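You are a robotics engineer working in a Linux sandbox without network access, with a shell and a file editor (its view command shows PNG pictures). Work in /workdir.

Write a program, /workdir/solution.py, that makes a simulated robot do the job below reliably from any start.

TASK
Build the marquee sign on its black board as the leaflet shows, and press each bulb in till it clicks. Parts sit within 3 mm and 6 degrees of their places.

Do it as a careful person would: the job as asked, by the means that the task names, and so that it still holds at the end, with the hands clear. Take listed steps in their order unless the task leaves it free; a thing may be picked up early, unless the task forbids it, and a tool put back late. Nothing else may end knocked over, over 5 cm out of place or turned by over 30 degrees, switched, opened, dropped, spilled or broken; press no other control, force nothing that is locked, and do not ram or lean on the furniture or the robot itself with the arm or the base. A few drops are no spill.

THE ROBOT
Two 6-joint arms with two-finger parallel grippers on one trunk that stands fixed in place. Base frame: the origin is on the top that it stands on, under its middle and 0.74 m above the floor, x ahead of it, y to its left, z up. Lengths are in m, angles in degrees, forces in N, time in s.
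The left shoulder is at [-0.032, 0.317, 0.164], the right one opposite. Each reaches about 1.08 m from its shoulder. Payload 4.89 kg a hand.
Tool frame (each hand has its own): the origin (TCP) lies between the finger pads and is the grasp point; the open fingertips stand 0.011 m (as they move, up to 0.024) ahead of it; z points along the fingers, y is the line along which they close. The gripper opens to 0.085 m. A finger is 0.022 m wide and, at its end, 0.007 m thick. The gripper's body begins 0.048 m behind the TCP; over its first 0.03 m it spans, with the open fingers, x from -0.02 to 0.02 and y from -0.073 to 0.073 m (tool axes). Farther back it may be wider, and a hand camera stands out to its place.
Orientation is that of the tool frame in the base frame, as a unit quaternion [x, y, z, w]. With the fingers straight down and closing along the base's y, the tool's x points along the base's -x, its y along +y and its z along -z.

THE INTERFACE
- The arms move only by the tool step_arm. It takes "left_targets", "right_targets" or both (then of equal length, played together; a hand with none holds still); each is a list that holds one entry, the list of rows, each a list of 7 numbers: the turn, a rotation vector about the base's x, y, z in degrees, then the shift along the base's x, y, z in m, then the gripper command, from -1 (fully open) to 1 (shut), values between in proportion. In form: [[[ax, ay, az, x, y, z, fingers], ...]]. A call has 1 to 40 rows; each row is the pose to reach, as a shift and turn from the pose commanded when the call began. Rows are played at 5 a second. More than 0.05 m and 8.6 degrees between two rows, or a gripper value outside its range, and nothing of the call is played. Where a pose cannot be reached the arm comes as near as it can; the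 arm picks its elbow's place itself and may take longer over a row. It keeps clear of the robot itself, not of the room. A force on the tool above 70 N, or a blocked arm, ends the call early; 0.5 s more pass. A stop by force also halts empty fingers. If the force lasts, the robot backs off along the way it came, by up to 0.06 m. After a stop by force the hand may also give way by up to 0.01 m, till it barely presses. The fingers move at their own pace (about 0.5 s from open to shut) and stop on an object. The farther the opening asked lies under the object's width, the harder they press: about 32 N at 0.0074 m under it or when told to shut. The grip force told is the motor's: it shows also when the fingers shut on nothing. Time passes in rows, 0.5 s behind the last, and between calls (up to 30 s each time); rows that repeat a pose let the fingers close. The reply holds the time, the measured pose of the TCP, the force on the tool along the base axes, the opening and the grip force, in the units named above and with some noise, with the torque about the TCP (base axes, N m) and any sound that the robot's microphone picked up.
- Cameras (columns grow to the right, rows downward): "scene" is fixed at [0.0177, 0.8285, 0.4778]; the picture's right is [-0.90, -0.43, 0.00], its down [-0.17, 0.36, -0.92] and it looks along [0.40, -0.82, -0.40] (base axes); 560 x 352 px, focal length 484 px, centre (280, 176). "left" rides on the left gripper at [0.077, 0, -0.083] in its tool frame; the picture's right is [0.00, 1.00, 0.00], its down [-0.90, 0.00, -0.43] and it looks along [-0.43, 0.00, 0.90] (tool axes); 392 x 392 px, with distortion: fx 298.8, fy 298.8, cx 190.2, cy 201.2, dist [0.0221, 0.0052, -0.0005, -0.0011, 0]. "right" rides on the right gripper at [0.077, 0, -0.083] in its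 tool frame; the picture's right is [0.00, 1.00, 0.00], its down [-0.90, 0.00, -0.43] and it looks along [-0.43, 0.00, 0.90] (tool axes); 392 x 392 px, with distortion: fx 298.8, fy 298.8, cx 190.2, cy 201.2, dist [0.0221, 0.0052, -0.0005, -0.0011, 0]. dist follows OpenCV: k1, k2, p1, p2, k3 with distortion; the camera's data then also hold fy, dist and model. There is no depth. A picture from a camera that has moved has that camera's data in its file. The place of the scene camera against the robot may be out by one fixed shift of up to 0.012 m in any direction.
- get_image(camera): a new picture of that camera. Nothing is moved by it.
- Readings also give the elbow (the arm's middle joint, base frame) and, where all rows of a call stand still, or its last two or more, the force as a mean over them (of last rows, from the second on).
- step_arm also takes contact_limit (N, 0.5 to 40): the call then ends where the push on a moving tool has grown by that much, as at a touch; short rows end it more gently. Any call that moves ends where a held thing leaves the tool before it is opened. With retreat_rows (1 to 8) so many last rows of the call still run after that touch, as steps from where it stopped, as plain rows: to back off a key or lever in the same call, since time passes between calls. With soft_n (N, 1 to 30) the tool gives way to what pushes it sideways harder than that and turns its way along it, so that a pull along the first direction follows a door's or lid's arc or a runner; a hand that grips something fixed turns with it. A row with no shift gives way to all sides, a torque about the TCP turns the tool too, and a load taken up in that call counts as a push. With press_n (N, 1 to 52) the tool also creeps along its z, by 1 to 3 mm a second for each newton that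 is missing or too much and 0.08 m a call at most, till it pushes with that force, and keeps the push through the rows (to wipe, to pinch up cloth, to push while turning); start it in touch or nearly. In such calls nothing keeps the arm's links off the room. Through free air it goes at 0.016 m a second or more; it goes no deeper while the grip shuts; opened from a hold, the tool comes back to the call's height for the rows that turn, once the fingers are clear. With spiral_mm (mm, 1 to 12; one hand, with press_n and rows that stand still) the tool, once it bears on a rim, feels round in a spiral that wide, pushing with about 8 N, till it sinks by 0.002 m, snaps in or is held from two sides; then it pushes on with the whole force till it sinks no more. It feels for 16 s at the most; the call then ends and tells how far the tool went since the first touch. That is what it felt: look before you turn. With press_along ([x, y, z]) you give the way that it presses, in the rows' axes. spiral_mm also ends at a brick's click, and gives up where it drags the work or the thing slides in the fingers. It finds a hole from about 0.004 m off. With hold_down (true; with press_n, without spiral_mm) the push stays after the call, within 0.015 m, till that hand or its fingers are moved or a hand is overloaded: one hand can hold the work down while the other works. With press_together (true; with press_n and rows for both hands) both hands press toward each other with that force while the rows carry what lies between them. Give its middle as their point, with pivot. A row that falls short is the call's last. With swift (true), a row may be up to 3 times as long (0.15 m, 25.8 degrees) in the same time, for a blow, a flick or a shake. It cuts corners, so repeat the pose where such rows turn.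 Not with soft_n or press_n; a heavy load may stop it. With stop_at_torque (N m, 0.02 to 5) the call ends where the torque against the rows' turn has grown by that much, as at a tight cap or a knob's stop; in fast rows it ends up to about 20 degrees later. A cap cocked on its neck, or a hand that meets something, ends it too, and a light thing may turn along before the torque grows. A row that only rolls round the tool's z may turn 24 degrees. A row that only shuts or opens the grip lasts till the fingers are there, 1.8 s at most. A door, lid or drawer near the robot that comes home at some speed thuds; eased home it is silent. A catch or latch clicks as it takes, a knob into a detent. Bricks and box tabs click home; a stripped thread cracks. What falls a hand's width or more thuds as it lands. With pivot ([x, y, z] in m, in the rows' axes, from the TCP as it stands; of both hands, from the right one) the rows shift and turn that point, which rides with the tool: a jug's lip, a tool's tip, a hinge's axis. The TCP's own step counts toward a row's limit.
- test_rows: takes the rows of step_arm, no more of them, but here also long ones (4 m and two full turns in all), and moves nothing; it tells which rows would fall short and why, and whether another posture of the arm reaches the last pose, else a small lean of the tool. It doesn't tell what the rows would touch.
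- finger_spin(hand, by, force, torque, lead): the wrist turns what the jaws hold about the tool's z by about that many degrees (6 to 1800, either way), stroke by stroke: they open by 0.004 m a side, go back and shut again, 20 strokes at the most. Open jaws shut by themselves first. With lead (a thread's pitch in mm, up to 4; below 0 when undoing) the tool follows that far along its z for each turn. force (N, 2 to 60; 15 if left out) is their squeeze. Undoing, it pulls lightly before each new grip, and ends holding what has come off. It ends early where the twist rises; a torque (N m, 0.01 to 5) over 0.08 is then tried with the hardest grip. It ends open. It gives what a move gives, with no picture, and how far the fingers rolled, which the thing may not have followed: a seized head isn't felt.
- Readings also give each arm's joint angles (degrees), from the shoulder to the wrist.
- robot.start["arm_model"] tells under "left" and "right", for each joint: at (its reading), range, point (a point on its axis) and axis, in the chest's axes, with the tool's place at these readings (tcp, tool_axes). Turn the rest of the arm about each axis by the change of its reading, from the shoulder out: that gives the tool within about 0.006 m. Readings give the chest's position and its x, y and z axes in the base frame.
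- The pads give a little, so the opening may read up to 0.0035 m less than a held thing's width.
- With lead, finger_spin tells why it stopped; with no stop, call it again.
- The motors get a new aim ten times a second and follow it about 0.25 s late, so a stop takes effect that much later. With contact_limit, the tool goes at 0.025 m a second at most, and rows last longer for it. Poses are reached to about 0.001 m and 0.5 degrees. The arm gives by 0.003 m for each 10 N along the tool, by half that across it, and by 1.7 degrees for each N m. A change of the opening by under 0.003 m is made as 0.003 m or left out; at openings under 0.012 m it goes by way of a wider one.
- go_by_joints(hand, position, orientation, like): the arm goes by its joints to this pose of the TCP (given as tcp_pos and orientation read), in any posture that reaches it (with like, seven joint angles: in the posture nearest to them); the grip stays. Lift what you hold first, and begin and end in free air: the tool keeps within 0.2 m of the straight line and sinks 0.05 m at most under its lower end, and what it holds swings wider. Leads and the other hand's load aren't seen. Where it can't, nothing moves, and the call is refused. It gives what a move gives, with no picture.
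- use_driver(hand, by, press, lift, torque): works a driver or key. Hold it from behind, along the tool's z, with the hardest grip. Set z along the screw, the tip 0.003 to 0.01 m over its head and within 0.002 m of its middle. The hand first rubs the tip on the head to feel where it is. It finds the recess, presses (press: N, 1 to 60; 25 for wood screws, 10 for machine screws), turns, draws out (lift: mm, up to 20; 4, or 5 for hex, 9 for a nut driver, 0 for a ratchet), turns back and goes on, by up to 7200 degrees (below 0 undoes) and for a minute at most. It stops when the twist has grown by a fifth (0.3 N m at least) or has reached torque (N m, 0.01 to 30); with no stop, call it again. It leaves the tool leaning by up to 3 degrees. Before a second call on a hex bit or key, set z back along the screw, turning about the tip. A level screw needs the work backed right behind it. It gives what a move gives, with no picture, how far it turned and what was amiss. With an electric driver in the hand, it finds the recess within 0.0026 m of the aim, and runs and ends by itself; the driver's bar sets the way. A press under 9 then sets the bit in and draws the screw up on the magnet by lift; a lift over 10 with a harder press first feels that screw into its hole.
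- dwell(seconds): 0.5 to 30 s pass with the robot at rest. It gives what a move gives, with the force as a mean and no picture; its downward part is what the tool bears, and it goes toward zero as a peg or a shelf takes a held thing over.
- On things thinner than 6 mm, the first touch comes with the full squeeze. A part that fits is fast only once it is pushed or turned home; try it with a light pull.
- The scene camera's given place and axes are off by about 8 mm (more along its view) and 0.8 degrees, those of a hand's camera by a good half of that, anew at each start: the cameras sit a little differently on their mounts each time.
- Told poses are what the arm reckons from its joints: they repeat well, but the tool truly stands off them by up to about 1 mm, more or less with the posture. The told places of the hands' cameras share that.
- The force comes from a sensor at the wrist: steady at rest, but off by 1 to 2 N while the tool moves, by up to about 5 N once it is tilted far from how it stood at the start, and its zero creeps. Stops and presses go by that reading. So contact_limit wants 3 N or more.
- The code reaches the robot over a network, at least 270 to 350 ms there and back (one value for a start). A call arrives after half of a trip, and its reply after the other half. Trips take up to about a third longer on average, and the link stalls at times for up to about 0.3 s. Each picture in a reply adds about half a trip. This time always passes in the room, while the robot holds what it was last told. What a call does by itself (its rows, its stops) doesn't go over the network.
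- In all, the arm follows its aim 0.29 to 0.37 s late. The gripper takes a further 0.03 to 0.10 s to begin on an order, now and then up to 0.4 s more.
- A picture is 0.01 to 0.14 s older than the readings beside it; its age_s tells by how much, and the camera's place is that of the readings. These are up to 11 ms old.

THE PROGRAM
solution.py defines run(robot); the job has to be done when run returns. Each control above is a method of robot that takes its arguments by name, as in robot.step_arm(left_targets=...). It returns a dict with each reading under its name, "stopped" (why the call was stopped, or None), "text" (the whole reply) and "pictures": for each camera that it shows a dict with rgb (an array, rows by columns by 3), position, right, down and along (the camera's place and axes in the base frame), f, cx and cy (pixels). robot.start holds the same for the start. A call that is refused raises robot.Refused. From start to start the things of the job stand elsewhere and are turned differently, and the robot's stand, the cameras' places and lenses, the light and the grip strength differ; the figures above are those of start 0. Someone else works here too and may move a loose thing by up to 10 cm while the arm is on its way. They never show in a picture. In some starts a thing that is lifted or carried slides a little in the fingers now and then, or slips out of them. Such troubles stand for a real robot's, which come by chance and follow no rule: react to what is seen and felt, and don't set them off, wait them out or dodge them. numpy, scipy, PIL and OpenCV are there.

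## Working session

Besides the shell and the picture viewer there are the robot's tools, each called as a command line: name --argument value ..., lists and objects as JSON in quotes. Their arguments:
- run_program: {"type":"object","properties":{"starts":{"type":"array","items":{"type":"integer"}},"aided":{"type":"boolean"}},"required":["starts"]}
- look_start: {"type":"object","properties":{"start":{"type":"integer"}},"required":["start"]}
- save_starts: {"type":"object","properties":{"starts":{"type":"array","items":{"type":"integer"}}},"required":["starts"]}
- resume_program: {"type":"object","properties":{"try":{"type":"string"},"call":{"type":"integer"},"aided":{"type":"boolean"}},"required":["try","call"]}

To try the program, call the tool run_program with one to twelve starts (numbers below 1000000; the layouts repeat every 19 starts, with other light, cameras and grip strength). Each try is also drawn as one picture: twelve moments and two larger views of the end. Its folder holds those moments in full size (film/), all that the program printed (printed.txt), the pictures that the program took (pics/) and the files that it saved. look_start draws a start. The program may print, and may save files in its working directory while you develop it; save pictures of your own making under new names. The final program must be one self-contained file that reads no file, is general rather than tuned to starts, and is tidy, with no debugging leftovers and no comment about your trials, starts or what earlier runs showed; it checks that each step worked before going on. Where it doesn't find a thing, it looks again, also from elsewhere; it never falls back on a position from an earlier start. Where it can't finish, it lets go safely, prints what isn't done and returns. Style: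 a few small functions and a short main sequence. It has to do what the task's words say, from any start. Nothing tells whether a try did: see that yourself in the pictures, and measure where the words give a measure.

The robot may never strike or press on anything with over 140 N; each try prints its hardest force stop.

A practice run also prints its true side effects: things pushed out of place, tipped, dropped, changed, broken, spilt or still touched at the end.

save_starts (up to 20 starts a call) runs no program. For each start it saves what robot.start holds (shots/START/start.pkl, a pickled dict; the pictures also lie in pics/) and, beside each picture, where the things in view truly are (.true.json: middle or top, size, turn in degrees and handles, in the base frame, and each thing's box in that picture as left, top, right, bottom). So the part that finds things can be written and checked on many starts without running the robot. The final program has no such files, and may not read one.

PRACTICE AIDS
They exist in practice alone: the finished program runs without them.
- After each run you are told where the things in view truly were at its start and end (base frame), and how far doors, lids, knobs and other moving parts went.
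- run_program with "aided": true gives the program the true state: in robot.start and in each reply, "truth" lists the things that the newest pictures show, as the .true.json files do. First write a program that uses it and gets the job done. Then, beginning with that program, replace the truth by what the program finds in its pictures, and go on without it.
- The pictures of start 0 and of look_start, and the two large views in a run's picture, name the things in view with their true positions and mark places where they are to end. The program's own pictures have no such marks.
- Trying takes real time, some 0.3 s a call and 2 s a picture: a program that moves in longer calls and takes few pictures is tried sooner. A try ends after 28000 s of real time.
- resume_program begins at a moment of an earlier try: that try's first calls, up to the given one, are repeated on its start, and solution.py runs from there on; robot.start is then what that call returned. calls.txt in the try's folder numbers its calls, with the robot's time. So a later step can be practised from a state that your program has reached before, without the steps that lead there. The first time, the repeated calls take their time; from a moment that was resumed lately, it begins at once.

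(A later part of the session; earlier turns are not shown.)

```bash
cd /workdir && cat parts/a_geom.py parts/b_vision.py
```

```text
"""Build the marquee sign: the three letters onto the board's posts, then a bulb into each post.

Lengths are in metres, poses are 4 x 4 matrices in the base frame.
"""
import contextlib
import copy
import itertools
from collections import namedtuple

import cv2
import numpy as np
from scipy.optimize import least_squares
from scipy.spatial.transform import Rotation


class Retry(Exception):
    """A step did not work; what it needs has to be looked at again."""


class GiveUp(Exception):
    """The job cannot be finished."""


# ---------------------------------------------------------------- poses

def frame(x=0.0, y=0.0, z=0.0, yaw=0.0, pitch=0.0):
    """The pose at x, y, z, turned about z and then about its own y (degrees)."""
    pose = np.eye(4)
    pose[:3, :3] = Rotation.from_euler("ZY", [yaw, pitch], degrees=True).as_matrix()
    pose[:3, 3] = x, y, z
    return pose


def offset(step):
    """The pose made of a shift and a rotation vector (radians)."""
    pose = frame(*step[:3])
    pose[:3, :3] = Rotation.from_rotvec(step[3:]).as_matrix()
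    return pose


def put(pose, points):
    """Points of a pose's (or of several poses') own frame in the outer frame."""
    return points @ np.swapaxes(pose[..., :3, :3], -1, -2) + pose[..., None, :3, 3]


def put_balls(poses, balls):
    """The same for balls, which are rows of x, y, z and radius."""
    points = put(poses, balls[:, :3])
    return np.concatenate([points, np.broadcast_to(balls[:, 3:], points.shape[:-1] + (1,))], -1)


def raised(pose, height):
    return frame(z=height) @ pose


def flattened(pose, height):
    """The level pose at that height which is nearest to a pose."""
    return frame(*pose[:2, 3], height, bearing(pose[:2, 0]))


def bearing(vector):
    return np.degrees(np.arctan2(vector[1], vector[0]))


def between(start, goal):
    """The shift and the rotation vector (degrees) from one pose to another, in base axes."""
    turn = Rotation.from_matrix(goal[:3, :3] @ start[:3, :3].T)
    return goal[:3, 3] - start[:3, 3], turn.as_rotvec(degrees=True)


def close_to(one, other, metres, degrees):
    shift, turn = between(one, other)
    return norm(shift) < metres and norm(turn) < degrees


def line(start, goal, metres=0.04, degrees=7.0):
    """Poses in small steps on the straight way to the goal."""
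    shift, turn = between(start, goal)
    count = 1 + int(max(norm(shift) / metres, norm(turn) / degrees))
    poses = np.array([offset([0, 0, 0, *np.radians(turn) * (k + 1) / count]) @ start for k in range(count)])
    poses[:, :3, 3] = start[:3, 3] + np.outer(np.arange(1, count + 1) / count, shift)
    return poses


def norm(vectors):
    return np.linalg.norm(vectors, axis=-1)


def unit(vectors):
    return vectors / (norm(vectors)[..., None] + 1e-12)


inverse = np.linalg.inv
UP = np.array([0.0, 0.0, 1.0])
DOWN = frame(pitch=180)


# ---------------------------------------------------------------- the parts

# Weights of red, green and blue that bring a colour out, and the share of the brightness it then has.
COLOURS = {
    "orange": ((1.0, -1.25, 0.0), 0.3),
    "purple": ((0.0, -1.0, 1.0), 0.45),
    "green": ((-0.556, 1.0, -0.444), 0.35),
    "wood": ((1.0, 0.0, -1.0), 0.25),
    "brass": ((0.0, 0.69, -1.0), 0.2),
    "white": ((0.33, 0.33, 0.33), None),
    "black": ((-0.33, -0.33, -0.33), None),
    "any": ((0.0, 0.0, 0.0), None),
}


class Shape:
    """A flat patch of one colour, made of rounded boxes (x, y, half length, half width, radius)."""

    def __init__(self, colour, solids, cuts=(), spacing=0.004):
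        self.colour, self.solids, self.cuts = colour, solids, cuts
        self.half = np.max([(abs(x) + hx, abs(y) + hy) for x, y, hx, hy, _ in solids], axis=0)
        self.edges = self.trace(spacing)

    def distance(self, points):
        """How far points lie outside the patch; negative inside."""
        def box(x, y, half_x, half_y, radius):
            out = np.abs(points[..., :2] - (x, y)) - (half_x - radius, half_y - radius)
            return norm(np.maximum(out, 0)) + np.minimum(out.max(-1), 0) - radius
        return np.max([np.min([box(*b) for b in self.solids], axis=0), *(-box(*b) for b in self.cuts)], axis=0)

    def trace(self, spacing, pixel=0.00025):
        """The outline as short segments that have the patch on their left."""
        xs, ys = (np.arange(-half - 0.001, half + 0.001, pixel) for half in self.half)
        inside = self.distance(np.dstack(np.meshgrid(xs, ys))) < pixel / 2
        edges = []
        for loop in cv2.findContours(inside.astype(np.uint8), cv2.RETR_LIST, cv2.CHAIN_APPROX_NONE)[0]:
            loop = np.c_[xs[loop[::-1, 0, 0]], ys[loop[::-1, 0, 1]], np.zeros(len(loop))]
            picks = np.linspace(0, len(loop), max(16, int(len(loop) * pixel / spacing)), endpoint=False)
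            edges.append(loop[(picks.astype(int)[:, None] + (-3, 3)) % len(loop)])
        return np.concatenate(edges)


def disc(x, y, radius):
    return x, y, radius, radius, radius


BOARD = 0.017           # thickness of the board
PLATE = 0.018           # thickness of the letters and of the bulbs' rack
POST = 0.020            # height of the posts over the board
GLOBE = 0.0128          # radius of a bulb's globe
COLLAR = 0.018          # from the globe's middle to the collar's underside
STEM = 0.030            # from the globe's middle to the stem's tip
LYING = 82              # tilt of a bulb that lies on its side
LOW = 0.012             # and the height of its globe's middle

# The letters in the leaflet's order, with their places along the board, their holes and outlines.
PLACES = {"orange": -0.11, "purple": 0.0, "green": 0.11}
B_HOLES = [(-0.0335, 0.047), (-0.0335, -0.047), (0.0335, 0.027), (0.0335, -0.027)]
O_HOLES = [(-0.0335, 0.0), (0.0, 0.0485), (0.0, -0.0485), (0.0335, 0.0)]
HOLES = {"orange": B_HOLES, "purple": O_HOLES, "green": O_HOLES}
B_OUTLINE = ([(-0.01375, 0, 0.03375, 0.0625, 0)] + [(0, y, 0.0475, 0.0375, 0.033) for y in (-0.025, 0.025)],
             [(0, y, 0.020, 0.0135, 0.0105) for y in (-0.0253, 0.0253)] + [disc(*h, 0.0087) for h in B_HOLES])
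O_OUTLINE = ([(0, 0, 0.0475, 0.0625, 0.044)],
             [(0, 0, 0.020, 0.0345, 0.019)] + [disc(*h, 0.0087) for h in O_HOLES])
POSTS = np.array([(PLACES[name] + x, y, POST) for name in PLACES for x, y in HOLES[name]])
RACK_HOLES = np.array([(x, y, 0.0) for x in (-0.087, -0.029, 0.029, 0.087) for y in (-0.058, 0.0, 0.058)])


class Part:
    """A flat part. Its frame lies in the middle of its top; it is searched for at the given height."""
    turns = range(0, 180, 3)      # at which it is searched for
    twists = (0,)                 # about its x, in radians, from which a doubtful fit is begun again

    def __init__(self, name, height, patches, details):
        self.name, self.height, self.patches, self.details = name, height, patches, details
        self.play = np.array([0.01, 0.01, 5e-4, 1e-3, 1e-3, 0.1])
        self.pose = None

    def edges(self, eye):
        return [(shape.edges, shape.colour) for shape in self.details]

    def covers(self, point):
        return self.patches[0].distance(put(inverse(self.pose), point[None]))[0] < 0

    def blocks(self):
        """The part as an obstacle: (pose of the top, half length, half width, radius) of each solid."""
        return [(self.pose @ frame(x, y), hx, hy, 0.0) for x, y, hx, hy, _ in self.patches[0].solids]


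class Letter(Part):
    turns = range(0, 360, 4)
    slip = np.array([0.004, 0.004, 0.003, 0.08, 0.08, 0.08])      # its play in the fingers
    balls = np.array([(x, y, -PLATE / 2, 0.015) for x in np.linspace(-0.038, 0.038, 5)
                      for y in np.linspace(-0.053, 0.053, 6)])

    def __init__(self, colour):
        self.round = HOLES[colour] is O_HOLES
        shape = Shape(colour, *(O_OUTLINE if self.round else B_OUTLINE))
        super().__init__(colour + " letter", 0.03, [shape], [shape])
        self.play = np.array([0.01, 0.01, 0.01, 0.2, 0.2, 0.1])
        self.homes = np.array([frame(PLACES[colour], 0, PLATE, yaw) for yaw in (0, 180)[:1 + self.round]])


class Board(Part):
    """The black board, known by the white line round it and by those posts that have no bulb yet."""

    def __init__(self):
        border = Shape("white", [(0, 0, 0.171, 0.081, 0)], [(0, 0, 0.169, 0.079, 0)], spacing=0.008)
        super().__init__("board", BOARD, [Shape("black", [(0, 0, 0.175, 0.085, 0.005)])], [border])
        self.rim = Shape("white", [disc(0, 0, 0.007)], [disc(0, 0, 0.0042)]).edges
        self.rim[norm(self.rim) < 0.005] -= 0.0006 * UP       # the bore's mouth is bevelled
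        self.filled = []      # the posts to which a bulb has been brought

    def edges(self, eye):
        return super().edges(eye) + [(self.rim + POSTS[post], "white")
                                     for post in range(len(POSTS)) if post not in self.filled]

    def seat(self, post):
        """The pose of a bulb that is home in a post."""
        return self.pose @ frame(*POSTS[post] + COLLAR * UP)


class Rack(Part):
    """The wooden plate in and round which the bulbs stand and lie."""

    def __init__(self):
        slab = Shape("wood", [(0, 0, 0.12, 0.09, 0.006)])
        super().__init__("rack", PLATE, [slab], [slab])

    def edges(self, eye):
        """Its outline: at the foot of the sides that face the eye, else at their top."""
        edges = self.details[0].edges
        facing = np.cross(eye - edges[:, 0], edges[:, 1] - edges[:, 0])[:, 2] > 0
        return [(edges - PLATE * UP * facing[:, None, None], "wood")]


class Leaflet(Part):
    """The leaflet on its stand, which faces the robot, known by the coloured letters in its two last pictures."""
    turns = range(-45, 46, 3)

    def __init__(self):
        pictures = {"orange": ((0.034, 0.036), (0.027, -0.097)), "purple": ((0.031, 0.0), (0.027, -0.1365)),
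                    "green": ((0.027, -0.035), (0.027, -0.176))}
        patches = [Shape(colour, [(x, y, 0.013, 0.017, 0.008) for x, y in at]) for colour, at in pictures.items()]
        super().__init__("leaflet", 0.041, patches, [])

    def blocks(self):
        """The sloping sheet, and the wall behind its stand."""
        sheet = self.pose @ frame(z=-self.height, pitch=-55) @ frame(x=0.16)
        return [(sheet, 0.165, 0.21, 0.006), (frame(self.pose[0, 3] + 0.19, pitch=-90), 9.0, 9.0, 0.0)]


class Bulb:
    """A bulb. Its frame lies in the globe's middle, with z away from the stem."""
    name = "bulb"
    twists = (0, -0.17, 0.17, -0.34, 0.34)
    slip = np.array([0.0015, 0.002, 0.0015, 0.1, 0.01, 1e-4])
    balls = np.array([(0, 0, 0, GLOBE), (0, 0, -0.016, 0.0098), (0, 0, -0.023, 0.004), (0, 0, -0.027, 0.004)])
    outline = Shape("any", [disc(0, 0, GLOBE), (-0.014, 0, 0.004, 0.0094, 0), (-0.022, 0, 0.008, 0.0037, 0.0036)],
                    spacing=0.0005).edges[:, 0]       # of a lying one from above, with the stem toward -x

    def __init__(self, pose):
        self.upright = pose[2, 2] > 0.8       # it stands in a hole, which hides its stem
        self.pose = pose if self.upright else frame(*pose[:3, 3], bearing(pose[:2, 2]), LYING)
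        # A lying bulb's own x points down: it shifts along y and z and turns about x.
        self.play = np.array([0.004, 0.004, 3e-4, 0.01, 0.01, 1e-4] if self.upright
                             else [2e-4, 0.006, 0.006, 0.3, 0.01, 1e-4])

    def edges(self, eye):
        """The outlines of globe, collar and stem that show from the eye's place."""
        sight = unit(eye)
        side = unit(np.cross(UP, sight + (1e-6, 0, 0)))
        front = np.cross(side, UP)

        def arc(centre, radius, second, first_angle, last_angle, count):
            angles = np.radians(np.linspace(first_angle, last_angle, count)[:, None, None] + [[-0.5], [0.5]]
                                * np.sign([last_angle - first_angle]))
            return centre + radius * (np.cos(angles) * side + np.sin(angles) * second)

        def flanks(radius, top, bottom):
            heights = np.linspace(top, bottom, 5)[:, None, None] + [[-1e-4], [1e-4]]
            right = heights * UP + radius * side
            return np.concatenate([right, (right - 2 * radius * side)[:, ::-1]])

        def unhidden(edges):
            point, way = edges[:, 0], unit(eye - edges[:, 0])
            ahead = np.maximum(-(point * way).sum(1, keepdims=True), 0)
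            return edges[norm(point + ahead * way) > GLOBE - 3e-4]

        shrink = GLOBE / norm(eye)
        limb = arc(sight * GLOBE * shrink, GLOBE * np.sqrt(1 - shrink ** 2), np.cross(sight, side), 0, 351, 40)
        collar = np.concatenate([arc(-COLLAR * UP, 0.0094, front * np.sign(eye[2] + COLLAR), 155, 25, 12),
                                 arc(-0.0106 * UP, 0.0073, front, 35, 145, 8), flanks(0.0094, -0.0143, -0.0175)])
        edges = [(limb[limb[:, 0, 2] > -0.009], "any"), (unhidden(collar), "brass")]
        if abs(sight[2]) < 0.5 and not self.upright:
            edges.append((flanks(0.0037, -0.0225, -0.0265), "any"))
        return edges

    def blocks(self):
        return [(frame(*ball[:3]), 0.0, 0.0, ball[3]) for ball in put_balls(self.pose, self.balls)]


# ---------------------------------------------------------------- seeing

class View:
    """One picture of a hand's camera, with the fingers masked out."""

    def __init__(self, picture, arm):
        self.arm, self.told = arm, np.eye(4)
        self.told[:3] = np.array([picture[key] for key in ("right", "down", "along", "position")]).T
        self.focal = np.array([picture["f"], picture.get("fy", picture["f"])])
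        self.centre = np.array([picture["cx"], picture["cy"]])
        self.distortion = np.array(picture.get("dist", np.zeros(5)))
        rgb = cv2.GaussianBlur(picture["rgb"].astype(np.float32), (0, 0), 0.6)
        if arm.cast is None:
            arm.cast = colour_cast(rgb)
        self.rgb = rgb / arm.cast
        self.light = np.percentile(self.rgb.mean(2), 80)
        self.clear = np.ones(rgb.shape[:2], np.float32)
        for finger in self.project(put(arm.pose, finger_rings(arm.gap))).round().astype(np.int32):
            for rings in zip(finger, finger[1:]):
                cv2.fillConvexPoly(self.clear, cv2.convexHull(np.concatenate(rings)), 0)
        self.clear = cv2.erode(self.clear, np.ones((7, 7)), borderType=cv2.BORDER_CONSTANT, borderValue=0)

    @property
    def pose(self):
        return self.told @ self.arm.mount

    def project(self, points, pose=None):
        """The pixels of points; far outside the picture for those behind or beside the camera."""
        pose = self.pose if pose is None else pose
        local = (points - pose[:3, 3]) @ pose[:3, :3]
        x, y = np.moveaxis(np.clip(local[..., :2] / np.maximum(local[..., 2:], 1e-6), -2, 2), -1, 0)
        k1, k2, p1, p2, k3 = self.distortion
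        r2 = x * x + y * y
        gain = 1 + r2 * (k1 + r2 * (k2 + r2 * k3))
        return self.centre + self.focal * np.stack([x * gain + 2 * p1 * x * y + p2 * (r2 + 2 * x * x),
                                                    y * gain + p1 * (r2 + 2 * y * y) + 2 * p2 * x * y], -1)

    def on_level(self, pixel, height):
        """The point at that height which shows at the pixel."""
        matrix = np.array([[self.focal[0], 0, self.centre[0]], [0, self.focal[1], self.centre[1]], [0, 0, 1]])
        ray = self.pose[:3, :3] @ [*cv2.undistortPoints(np.array([[pixel]]), matrix, self.distortion)[0, 0], 1]
        return self.pose[:3, 3] + ray * (height - self.pose[2, 3]) / ray[2]

    def without(self, balls):
        """This view with what lies in or behind the balls masked out."""
        view = copy.copy(self)
        view.clear = self.clear.copy()
        depths = (balls[:, :3] - self.pose[:3, 3]) @ self.pose[:3, 2]
        for (u, v), radius, depth in zip(self.project(balls[:, :3]), balls[:, 3], depths):
            if depth > 2 * radius:
                cv2.circle(view.clear, (int(u), int(v)), int(3 + 1.15 * self.focal[0] * radius / depth), 0, -1)
        return view

    def shows(self, points):
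        return sample(self.clear, self.project(points)) > 0.99

    def tint(self, colour):
        """For each pixel, from -1 to 1, whether it has that colour."""
        brightness = self.rgb.mean(2)
        if colour == "black":
            return np.clip((0.52 - brightness / self.light) / 0.12, -1, 1)
        weights, share = COLOURS[colour]
        return np.clip((self.rgb @ np.float32(weights) / (brightness + 0.05 * self.light) - share) / 0.1, -1, 1)


def sample(image, pixels):
    flat = pixels.reshape(-1, pixels.shape[-2], 2).astype(np.float32)
    return cv2.remap(image, flat, None, cv2.INTER_LINEAR).reshape(pixels.shape[:-1] + image.shape[2:])


def colour_cast(rgb):
    """The camera's tint of what is grey."""
    pixels = rgb[rgb.mean(2) > np.median(rgb)]
    shares = pixels / pixels.mean(1, keepdims=True)
    greyness = np.ptp(shares, axis=1)
    return np.median(shares[greyness < max(0.25, np.percentile(greyness, 30))], axis=0)


def match_edges(view, thing, pose, reach):
    """Search across each edge of a thing for the edge in the picture, up to reach pixels away.

    Gives the edges' middles (in the thing's frame), their normals and the pixels found, and how plain each is.
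    """
    outlines = thing.edges((inverse(pose) @ view.pose)[:3, 3])
    edges = np.concatenate([edges for edges, _ in outlines])
    weights = np.concatenate([np.tile(COLOURS[colour][0], (len(edges), 1)) for edges, colour in outlines])
    ends = view.project(put(pose, edges))
    middles, normals = ends.mean(1), unit(ends[:, 1] - ends[:, 0])[:, ::-1] * (-1, 1)
    steps = np.arange(-reach - 1, reach + 1.1, 0.5)
    profiles = sample(view.rgb, middles[:, None] + steps[:, None] * normals[:, None])
    drops, steps = profiles[:, :-2] - profiles[:, 2:], steps[1:-1]
    slopes = np.where(weights.any(1)[:, None], np.einsum("nsc,nc->ns", drops, weights), norm(drops) / 1.7)
    peaks = (slopes[:, 1:-1] >= slopes[:, :-2]) & (slopes[:, 1:-1] > slopes[:, 2:])
    best = 1 + np.argmax(peaks * slopes[:, 1:-1] * np.exp(-0.5 * (steps[1:-1] / reach) ** 2), axis=1)
    before, top, after = (slopes[np.arange(len(best)), best + k] for k in (-1, 0, 1))
    found = steps[best] + 0.25 * np.clip((after - before) / np.maximum(2 * top - before - after, 1e-6), -1, 1)
    contrast = peaks.any(1) * top / (profiles.mean((1, 2)) + 0.25 * view.light)
    shown = sample(view.clear, middles) > 0.99
    plain = np.clip((contrast - 0.015) / 0.03, 0, 1)
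    return edges.mean(1)[shown], normals[shown], (middles + found[:, None] * normals)[shown], plain[shown]


Match = namedtuple("Match", "pose share count")


def fit(thing, start, views, play=None, reaches=(8, 5, 3, 2, 2)):
    """Move a thing from a rough pose until its edges lie on those in the views.

    The play is how far off the rough pose may be along and about the thing's own axes.
    Gives the pose and, for the last view, the share of the edges in it that fit and their number.
    """
    play, state = thing.play if play is None else play, np.zeros(6)
    for reach in reaches:
        matches = [match_edges(view, thing, start @ offset(state * play), reach) for view in views]
        plain = np.concatenate([match[3] for match in matches])

        def misses(trial):
            pose = start @ offset(trial * play)
            return np.concatenate([((view.project(put(pose, points)) - pixels) * normals).sum(1)
                                   for view, (points, normals, pixels, _) in zip(views, matches)])

        slopes = np.array([misses(state + 0.01 * axis) - misses(state) for axis in np.eye(6)]).T / 0.01
        for _ in range(4):
            miss = misses(state)
            weighted = slopes.T * plain / (1 + (miss / (0.25 * reach)) ** 2) / (0.4 * reach) ** 2
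            state = state - np.linalg.solve(weighted @ slopes + np.eye(6), weighted @ miss + state)
    count = len(matches[-1][3])
    fitting = (plain * (np.abs(misses(state)) < 0.9))[len(plain) - count:]
    return Match(start @ offset(state * play), fitting.sum() / max(count, 1), count)


def refit(thing, start, views, play, reaches):
    """The same for a thing that is seldom further off than the play, but then much further."""
    near = fit(thing, start, views, play, reaches)
    far = max((fit(thing, start @ offset([0, 0, 0, twist, 0, 0]), views, 10 * play, reaches)
               for twist in thing.twists), key=lambda match: match.share)
    return far if far.share > near.share + 0.06 else near


def locate(part, views, pixel=0.003, band=0.015):
    """Where a part's patches best match the views as seen from above: the score and the pose."""
    xs, ys = np.arange(-0.1, 0.85, pixel), np.arange(-0.75, 0.75, pixel)
    table = np.dstack([*np.meshgrid(xs, ys), np.full((len(ys), len(xs)), part.height)])
    pixels = [view.project(table) for view in views]
    seen = [sample(view.clear, at) for view, at in zip(views, pixels)]
    maps = [sum(sample(view.tint(shape.colour), at) * clear for view, at, clear in zip(views, pixels, seen))
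            / np.maximum(sum(seen), 1) for shape in part.patches]
    size = int((max(norm(shape.half) for shape in part.patches) + band) / pixel)
    square = np.dstack(np.meshgrid(*[np.arange(-size, size + 1) * pixel] * 2))
    distances = [shape.distance(square) for shape in part.patches]
    inner = [(-band < d) & (d < 0) for d in distances]
    outer = [(0 < d) & (d < band) for d in distances]
    stencils = [np.float32(i / i.sum() - o / o.sum()) / (2 * len(maps)) for i, o in zip(inner, outer)]
    peaks = []
    for yaw in part.turns:
        turn = cv2.getRotationMatrix2D((size, size), -yaw, 1)
        score = sum(cv2.filter2D(np.float32(tint), -1, cv2.warpAffine(stencil, turn, stencil.shape),
                                 borderType=cv2.BORDER_CONSTANT) for tint, stencil in zip(maps, stencils))
        _, top, _, (column, row) = cv2.minMaxLoc(score)
        peaks.append((top, frame(xs[column], ys[row], part.height, yaw)))
    return max(peaks, key=lambda peak: peak[0])


def recognise(part, views, play=None):
    """A part's pose from views that may show it anywhere, or None. Of two like turns, the last known counts."""
    score, rough = locate(part, views)
    if score < 0.28 or not part.details:
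        return rough if score >= 0.28 else None
    view = max(views, key=lambda view: view.shows(put(rough, part.patches[0].edges[:, 0])).sum())
    matches = [fit(part, rough @ frame(yaw=yaw), [view], play, (24, 16, 12, 8, 5, 3, 2)[first:])
               for yaw in (0, 180) for first in (0, 1, 3)]
    last = np.zeros(3) if part.pose is None else part.pose[:3, 0]
    best = max(matches, key=lambda match: match.share + 0.04 * match.pose[:3, 0] @ last)
    return best.pose if best.share * best.count > 0.55 * sum(len(edges) for edges, _ in part.edges(UP)) else None


def standing_bulbs(view, rack):
    """The bulbs that stand in the rack's holes."""
    wood, bulbs = view.tint("wood"), []
    for x, y, _ in RACK_HOLES:
        bulb = Bulb(rack @ frame(x, y, COLLAR))
        spots = put(bulb.pose, 0.008 * np.array([(1, 0, 0), (-1, 0, 0), (0, 1, 0), (0, -1, 0), (0, 0, 0)]))
        if view.shows(spots).all() and sample(wood, view.project(spots)).mean() < -0.2:
            pose, share, _ = fit(bulb, bulb.pose, [view], reaches=(4, 2, 2))
            if share > 0.5:
                bulbs.append(Bulb(pose))
    return bulbs


def collar_spots(view):
    """The pixels at the middles of brass patches."""
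    red, green, _ = np.moveaxis(view.rgb, -1, 0)
    brass = (view.tint("brass") > 0) & (green > 0.6 * red) & (green < 0.97 * red) & (view.clear > 0)
    _, _, stats, middles = cv2.connectedComponentsWithStats(brass.astype(np.uint8))
    return middles[1:][stats[1:, cv2.CC_STAT_AREA] >= 8]


def lying_bulb(view, collar):
    """The lying bulb that best fits a collar at that point: its share of fitting edges and the bulb."""
    def weight(match):
        return match.share * min(match.count / 50, 1)

    bulbs = [Bulb(frame(*collar, yaw, LYING) @ frame(z=0.015)) for yaw in range(0, 360, 30)]
    match = max((fit(bulb, bulb.pose, [view], reaches=(7, 4, 2)) for bulb in bulbs), key=weight)
    for _ in range(2 if match.share > 0.35 else 0):
        bulb = Bulb(match.pose)
        match = max((fit(bulb, bulb.pose @ offset([0, 0, 0, twist, 0, 0]), [view], reaches=(3, 2, 2))
                     for twist in bulb.twists), key=weight)
    return weight(match), Bulb(match.pose)
```

```bash
cd /workdir && cat parts/c_arm.py; cat tmp/ed.py; cat tmp/state.py; ls runs | tail -20
```

```text
# ---------------------------------------------------------------- the arms

UPPER_ARM, FOREARM, SIDESTEP, WRIST, HAND = 0.425, 0.392, 0.134, 0.1, 0.242
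CAMERA = frame(0.077, 0, -0.083, pitch=-25.5)       # in the tool frame, looking along its z
WIDE = 0.085
WAITING_PANS = (-25, -70, 0, 15, -115, -166)        # the arm waits at the first at which it is out of the way
NOTHING = np.zeros((0, 4))


def fingertip(gap):
    """How far the fingertips stand ahead of the TCP."""
    return 0.024 - 0.057 + np.sqrt(0.057 ** 2 - (gap / 2 - 0.006) ** 2)


def finger_rings(gap):
    """Points round both fingers in the tool frame, ring by ring from the tips back to the knuckles."""
    rings = ((0, 0.011, 0.007), (0.006, 0.011, 0.007), (0.008, 0.011, 0.013), (0.016, 0.011, 0.013),
             (0.024, 0.011, 0.013), (0.032, 0.012, 0.015), (0.042, 0.014, 0.03), (0.06, 0.02, 0.069 - gap / 2))
    return np.array([[[(x, side * (gap / 2 + y), fingertip(gap) - back)
                       for x in np.linspace(-half, half, 5) for y in (0, thickness)]
                      for back, half, thickness in rings] for side in (-1, 1)])


def hand_balls(gap):
    """Balls (x, y, z, radius) in the tool frame that cover fingers, gripper body and camera."""
    fingers = finger_rings(gap).reshape(-1, 3)
    body = [(0, y, -0.068, 0.026) for y in np.linspace(-0.052, 0.052, 5)] + [
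        (0, 0, -0.115, 0.046), (-0.038, 0, -0.1, 0.03), (0.05, 0, -0.113, 0.018), (0.081, 0, -0.099, 0.032)]
    return np.vstack([np.c_[fingers, np.zeros(len(fingers))], body])


def room_between(balls, others):
    """The least gap between two sets of balls."""
    balls, others = balls[..., :, None, :], others[..., None, :, :]
    return (norm(balls[..., :3] - others[..., :3]) - balls[..., 3] - others[..., 3]).min((-1, -2))


def room_over(balls, blocks):
    """The least gap between balls and blocks that reach down from their tops."""
    room = np.full(balls.shape[:-2], 1.0)
    for pose, half_x, half_y, radius in blocks:
        local = (balls[..., :3] - pose[:3, 3]) @ pose[:3, :3]
        local[..., :2] = np.abs(local[..., :2]) - (half_x, half_y)
        room = np.minimum(room, (norm(np.maximum(local, 0)) - radius - balls[..., 3]).min(-1))
    return room


class Arm:
    """One arm: its readings, its kinematics with the elbow up, and its moves."""

    def __init__(self, robot, side):
        self.robot, self.side = robot, side
        self.mirror = np.array([1, 1 if side == "right" else -1, 1])
        self.base = np.add(robot.start["arm_model"][side]["point"][0], robot.start["chest position"])
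        self.mount, self.cast = np.eye(4), None       # what its camera's place and colours are off by
        self.opening = WIDE                           # the gap that is asked of the fingers
        self.thing, self.held = None, None            # what it holds, and that thing's pose in the tool frame
        self.clicked = False
        self.rests = list(self.posture(np.radians([(pan, -8, 100, 90, 0, 0) for pan in WAITING_PANS]))[0])
        self.read(robot.start)

    @property
    def load(self):
        return put_balls(self.held, self.thing.balls) if self.thing else NOTHING

    def above(self, pose):
        return self.pose[2, 3] - pose[2, 3]

    def read(self, reply):
        self.pose = frame(*reply[self.side + "_tcp_pos"])
        self.pose[:3, :3] = Rotation.from_quat(reply[self.side + "_orientation"]).as_matrix()
        self.gap = reply[self.side + "_finger_gap"]
        self.clicked |= any(sound in str(reply.get("heard")) for sound in ("snap", "click"))
        self.joints = self.solve(self.pose[None], limits=False)[0]

    def solve(self, poses, limits=True):
        """Pan, lift, bend, wrist slope, lean and roll for tool poses; NaN where out of range."""
        x, z = poses[:, :3, 0] * self.mirror, poses[:, :3, 2] * self.mirror
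        wrist = (poses[:, :3, 3] - self.base) * self.mirror - HAND * z
        with np.errstate(invalid="ignore"):
            pan = np.arctan2(wrist[:, 1], wrist[:, 0]) - np.arcsin(SIDESTEP / norm(wrist[:, :2]))
            pan = np.where(pan < -np.pi, pan + 2 * np.pi, pan)
            ahead = np.c_[np.cos(pan), np.sin(pan), 0 * pan]
            aside = np.cross(UP, ahead)
            link = unit(np.cross(z, aside))
            out, up = ((wrist - WRIST * link) * ahead).sum(1), wrist[:, 2] - WRIST * link[:, 2]
            bend = np.arccos((out ** 2 + up ** 2 - UPPER_ARM ** 2 - FOREARM ** 2) / (2 * UPPER_ARM * FOREARM))
        lift = np.arctan2(out, up) - np.arctan2(FOREARM * np.sin(bend), UPPER_ARM + FOREARM * np.cos(bend))
        joints = np.c_[pan, lift, bend, np.arctan2((link * ahead).sum(1), link[:, 2]), np.arcsin((z * aside).sum(1)),
                       np.arctan2((z * np.cross(x, link)).sum(1), -(link * x).sum(1))]
        if limits:
            inside = (np.degrees(joints) > (-167, -90, 20, -20, -62, -169)) & (
                np.degrees(joints) < (167, 105, 160, 170, 62, 169))
            joints[~inside.all(1)] = np.nan
        return joints

    def posture(self, joints):
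        """For joint values, the tool poses and balls that cover the arm's foot, its middle and its wrist."""
        pan, lift, bend, slope, lean, roll = joints.T[:, :, None]
        ahead = np.c_[np.cos(pan), np.sin(pan), 0 * pan]
        aside = np.cross(UP, ahead)
        elbow = UPPER_ARM * (np.sin(lift) * ahead + np.cos(lift) * UP)
        end = elbow + FOREARM * (np.sin(lift + bend) * ahead + np.cos(lift + bend) * UP)
        link = np.sin(slope) * ahead + np.cos(slope) * UP
        wrist = end + SIDESTEP * aside + WRIST * link
        z = np.cos(lean) * np.cross(aside, link) + np.sin(lean) * aside
        x = -np.cos(roll) * link - np.sin(roll) * np.cross(z, link)
        poses = np.tile(np.eye(4), (len(joints), 1, 1))
        poses[:, :3] = np.stack([x * self.mirror, np.cross(z * self.mirror, x * self.mirror), z * self.mirror,
                                 (wrist + HAND * z) * self.mirror + self.base], -1)

        def tubes(*links):
            return np.concatenate([np.dstack([np.linspace(a, b, count, axis=1) * self.mirror + self.base,
                                              np.full((len(joints), count), radius)])
                                   for a, b, radius, count in links], axis=1)

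        foot = tubes((0 * ahead - 0.13 * UP, 0 * ahead + 0.02 * UP, 0.064, 5), (0.04 * aside, 0.158 * aside, 0.062, 4),
                     (0.138 * aside, elbow + 0.138 * aside, 0.053, 12))
        middle = tubes((elbow + 0.147 * aside, elbow + 0.02 * aside, 0.06, 4), (elbow, end, 0.046, 11))
        hand = tubes((end - 0.013 * aside, end + SIDESTEP * aside, 0.043, 5), (wrist - 0.11 * link, wrist, 0.043, 4),
                     (wrist - 0.02 * z, wrist + 0.1 * z, 0.043, 4))
        return poses, foot, middle, hand

    def swing(self, start, goal):
        """Tool poses in small steps from one to another, with all joints turning evenly."""
        ends = self.solve(np.array([start, goal]), limits=False)
        if not np.isfinite(ends).all():
            return np.array([start, goal])
        fine = self.posture(np.linspace(*ends, 400))[0]
        changes = np.diff(fine[:, :3], axis=0)
        steps = np.maximum(norm(changes[..., 3]) / 0.038, np.degrees(norm(norm(changes[..., :3])) / 2 ** 0.5) / 6.5)
        return np.array([start, *fine[1:][np.diff(np.cumsum(steps) // 1, prepend=0) > 0], goal])

    def balls(self, poses):
        """For tool poses, balls that cover the whole arm with its gripper and load."""
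        _, *links = self.posture(self.solve(poses, limits=False))
        rough = np.vstack([hand_balls(WIDE)[-9:], [(0, y, -0.005, 0.035) for y in (-0.03, 0.03)], self.load])
        return np.concatenate([*links, put_balls(poses, rough)], axis=1)

    def room(self, poses, gap, blocks, load=NOTHING):
        """For tool poses, the gap that is left to the blocks and to the arm itself; -1 where out of reach."""
        joints = self.solve(poses)
        room, fine = np.full(len(poses), -1.0), ~np.isnan(joints[:, 0])
        _, foot, middle, wrist = self.posture(joints[fine])
        hand = put_balls(poses[fine], np.vstack([hand_balls(gap), load]))
        rough = np.concatenate([hand[:, :160:7], hand[:, 160:]], axis=1)
        room[fine] = np.min([room_over(np.concatenate([hand, wrist, middle], 1), blocks),
                             room_between(wrist, foot) - 0.038,
                             room_between(rough, np.concatenate([foot, middle], 1)) - 0.025], axis=0)
        return room

    def follow(self, poses, opening=None, **options):
        """Go through tool poses, but no further once something stops the hand. Tells whether it did."""
        self.opening = self.opening if opening is None else opening
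        fingers = float(np.clip(1 - 2 * self.opening / WIDE, -1, 1))
        for first in range(0, len(poses), 24):
            steps = [between(self.pose, pose) for pose in poses[first:first + 24]]
            rows = [[*map(float, turn), *map(float, shift), fingers] for shift, turn in steps]
            reply = self.robot.step_arm(**{self.side + "_targets": [rows + rows[-1:]]}, **options)
            self.read(reply)
            if reply["stopped"]:
                return True
        return False

    def go(self, goal):
        return self.follow(line(self.pose, goal))

    def touch(self, via, goal, force):
        """Go slowly to the goal by way of another pose. Tells whether something stopped the hand."""
        way = [*line(self.pose, via, 0.004, 2.0), *line(via, goal, 0.0025)]
        return self.follow(way, contact_limit=force)

    def press(self, force, over=None, **options):
        """Press downward, where the hand is or over another pose."""
        aim = self.pose if over is None else raised(over, self.above(over))
        self.follow([aim] * 8, press_n=force, press_along=[0, 0, -1], **options)

    def set_fingers(self, opening):
        self.follow([self.pose] * 3, opening)

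    def check_hold(self):
        if self.gap < 0.003:
            raise Retry(f"the {self.thing.name} has slipped out of the fingers")


def sub(p,*pairs):
    p='/workdir/parts/'+p; s=open(p).read()
    for a,b in pairs:
        assert s.count(a)==1,(p,a,s.count(a))
        s=s.replace(a,b)
    open(p,'w').write(s)
from rl import *
from job import *
def state(run,call,survey=True):
    st,log=load(run)
    class R: pass
    r=R(); r.start=st; b=Bench(r)
    for n,kw,rep in log[:call]:
        if 'left_tcp_pos' in rep:
            for a in b.arms: a.read(rep)
    if survey:
        S=pickle.load(open(glob.glob(f'/workdir/runs/{run}*')[0]+'/survey.pkl','rb'))
        for p,q in zip((b.board,b.rack,b.leaflet,*b.letters),S['parts']): p.pose=q
        b.bulbs=[Bulb(p) for p in S['bulbs']]
    return b
010_start11
011_start24
011_start29
012_start29
013_start24
013_start29
014_start100
014_start101
014_start102
014_start103
014_start104
014_start105
015_start0
015_start100
015_start101
015_start104
015_start105
015_start106
015_start107
015_start108
```

```bash
cd /workdir && grep -h "press 12 " runs/014*/trace.txt runs/015*/trace.txt | awk '{print int($8)}' | sort -n | uniq -c; grep -h -A6 -B3 "press 12  from .* to \(7\|8\|9\|1[0-9]\)\." runs/015*/trace.txt | head -80
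```

```text
    156 0
[199]    bring board share 0.91 n 196 moved [ 0.2  0.  -0.1] [ 0.1  0.  -0.1]
[201]    bring bulb share 0.98 n 55 moved [-0.2 -0.   0.1] [ 0.1 -0.2 -0. ]
[201]    bring board share 0.74 n 155 moved [-0.2 -0.   0.1] [0.1 0.1 0. ]
[203]    press 12  from 11.4 to 11.4 lateral [0.7 0.2] gap 0.024 clicked False
[206]    press 12  from 11.6 to 11.4 lateral [-0.7  2.5] gap 0.024 clicked False
[209]    press 12  from 11.7 to 11.5 lateral [ 0.9 -3. ] gap 0.024 clicked False
[212]    press 12  from 11.6 to 11.5 lateral [-0.9  5.9] gap 0.024 clicked False
[215]    press 12  from 11.6 to 11.5 lateral [ 1.2 -5.2] gap 0.024 clicked False
[216] Trouble: the stem did not find its post.
[216] recover 
[217] lay_down right
[219] let_go [ 0.41   -0.264   0.0309] [58.4 81.8 -1.3] gap 0.0236
[223]    track board share 0.97 n 388 moved [ 0.7  0.3 -0.2] [ 0. -0. -0.]
[225]    track rack share 0.99 n 200 moved [ 0.3 -0.6 -0.4] [ 0. -0.  0.]
--
[344]    bring board share 0.94 n 210 moved [ 0.3 -0.6 -0.3] [-0.1 -0.1 -0.1]
[346]    bring bulb share 0.82 n 49 moved [ 1.4 -0.2 -0.7] [-0.3  0.1 -0. ]
[346]    bring board share 0.84 n 200 moved [ 0.4 -0.1 -0.4] [-0.1 -0.2 -0.1]
[348]    press 12  from 11.7 to 11.6 lateral [-0.4 -0.3] gap 0.0248 clicked False
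[351]    press 12  from 9.9 to 5.7 lateral [ 2.9 -0.4] gap 0.0248 clicked False
[352]    press 19  from 5.7 to 3.8 lateral [ 1.8 -1. ] gap 0.0248 clicked False
[353]    stop:  | heard snap
[353]    press 23  from 3.8 to -0.7 lateral [ 0.5 -0.5] gap 0.0248 clicked True
[353] let_go [0.2262 0.0607 0.0537] [-12.8  -0.2  -0.3] gap 0.0248
[355] set_bulb 9
--
[375]    bring board share 0.82 n 218 moved [-0.3  0.  -0.2] [-0.2  0.   0.1]
[377]    bring bulb share 0.65 n 56 moved [ 0.2 -0.3  0.1] [-1.  -1.1  0. ]
[377]    bring board share 0.77 n 180 moved [ 0.1 -0.4  0. ] [-0.1 -0.   0. ]
[379]    press 12  from 10.8 to 10.8 lateral [-0.5 -0.5] gap 0.0251 clicked False
[382]    press 12  from 7.8 to 2.5 lateral [2.4 1.4] gap 0.0251 clicked False
[383]    stop:  | heard snap
[383]    press 19  from 2.5 to -1.5 lateral [0.9 0.2] gap 0.0251 clicked True
[383] let_go [0.1832 0.021  0.0536] [47.4 -0.3 -0.2] gap 0.0251
[385] set_bulb 10
[387]    track rack share 1.00 n 108 moved [ 0.7 -1.1 -0. ] [0. 0. 0.]
--
[405]    bring board share 0.87 n 133 moved [ 0.4  0.8 -0.4] [0.1 0.  0.1]
[407]    bring bulb share 0.86 n 49 moved [ 0.8  0.1 -0.3] [ 0.3  0.4 -0. ]
[407]    bring board share 0.74 n 135 moved [-0.1 -0.4 -0.3] [ 0.1  0.  -0. ]
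[409]    press 12  from 10.9 to 10.8 lateral [ 0.2 -0.5] gap 0.0248 clicked False
[412]    press 12  from 7.9 to 3.0 lateral [2.2 1.6] gap 0.0248 clicked False
[413]    stop:  | heard snap
[413]    press 19  from 3.0 to -1.4 lateral [1.3 0.9] gap 0.0248 clicked True
[413] let_go [0.2051 0.1165 0.0535] [47.5 -0.7 -0.1] gap 0.0248
[415] set_bulb 11
[417]    track rack share 0.99 n 183 moved [-0.3 -0.   0.1] [ 0.  0. -0.]
--
[135]    bring board share 0.83 n 181 moved [ 0.  -0.4  0.1] [-0.1  0.1  0. ]
[137]    bring bulb share 0.96 n 56 moved [ 0.4  0.2 -0.1] [-0.7  1.  -0. ]
[137]    bring board share 0.68 n 158 moved [ 0.3  0.  -0. ] [-0.2  0.2 -0.1]
[139]    press 12  from 10.5 to 10.3 lateral [-0.1  0.5] gap 0.0251 clicked False
[142]    press 12  from 9.0 to 2.3 lateral [ 1.  -2.2] gap 0.0251 clicked False
[143]    stop:  | heard snap
[143]    press 19  from 2.3 to -1.8 lateral [ 0.8 -0.2] gap 0.0251 clicked True
[143] let_go [ 0.1998 -0.0663  0.0536] [-53.4  -0.6  -0.4] gap 0.0251
[145] set_bulb 4
[147]    track rack share 0.94 n 63 moved [-0.6  0.8 -0. ] [-0.   0.  -0.3]
```

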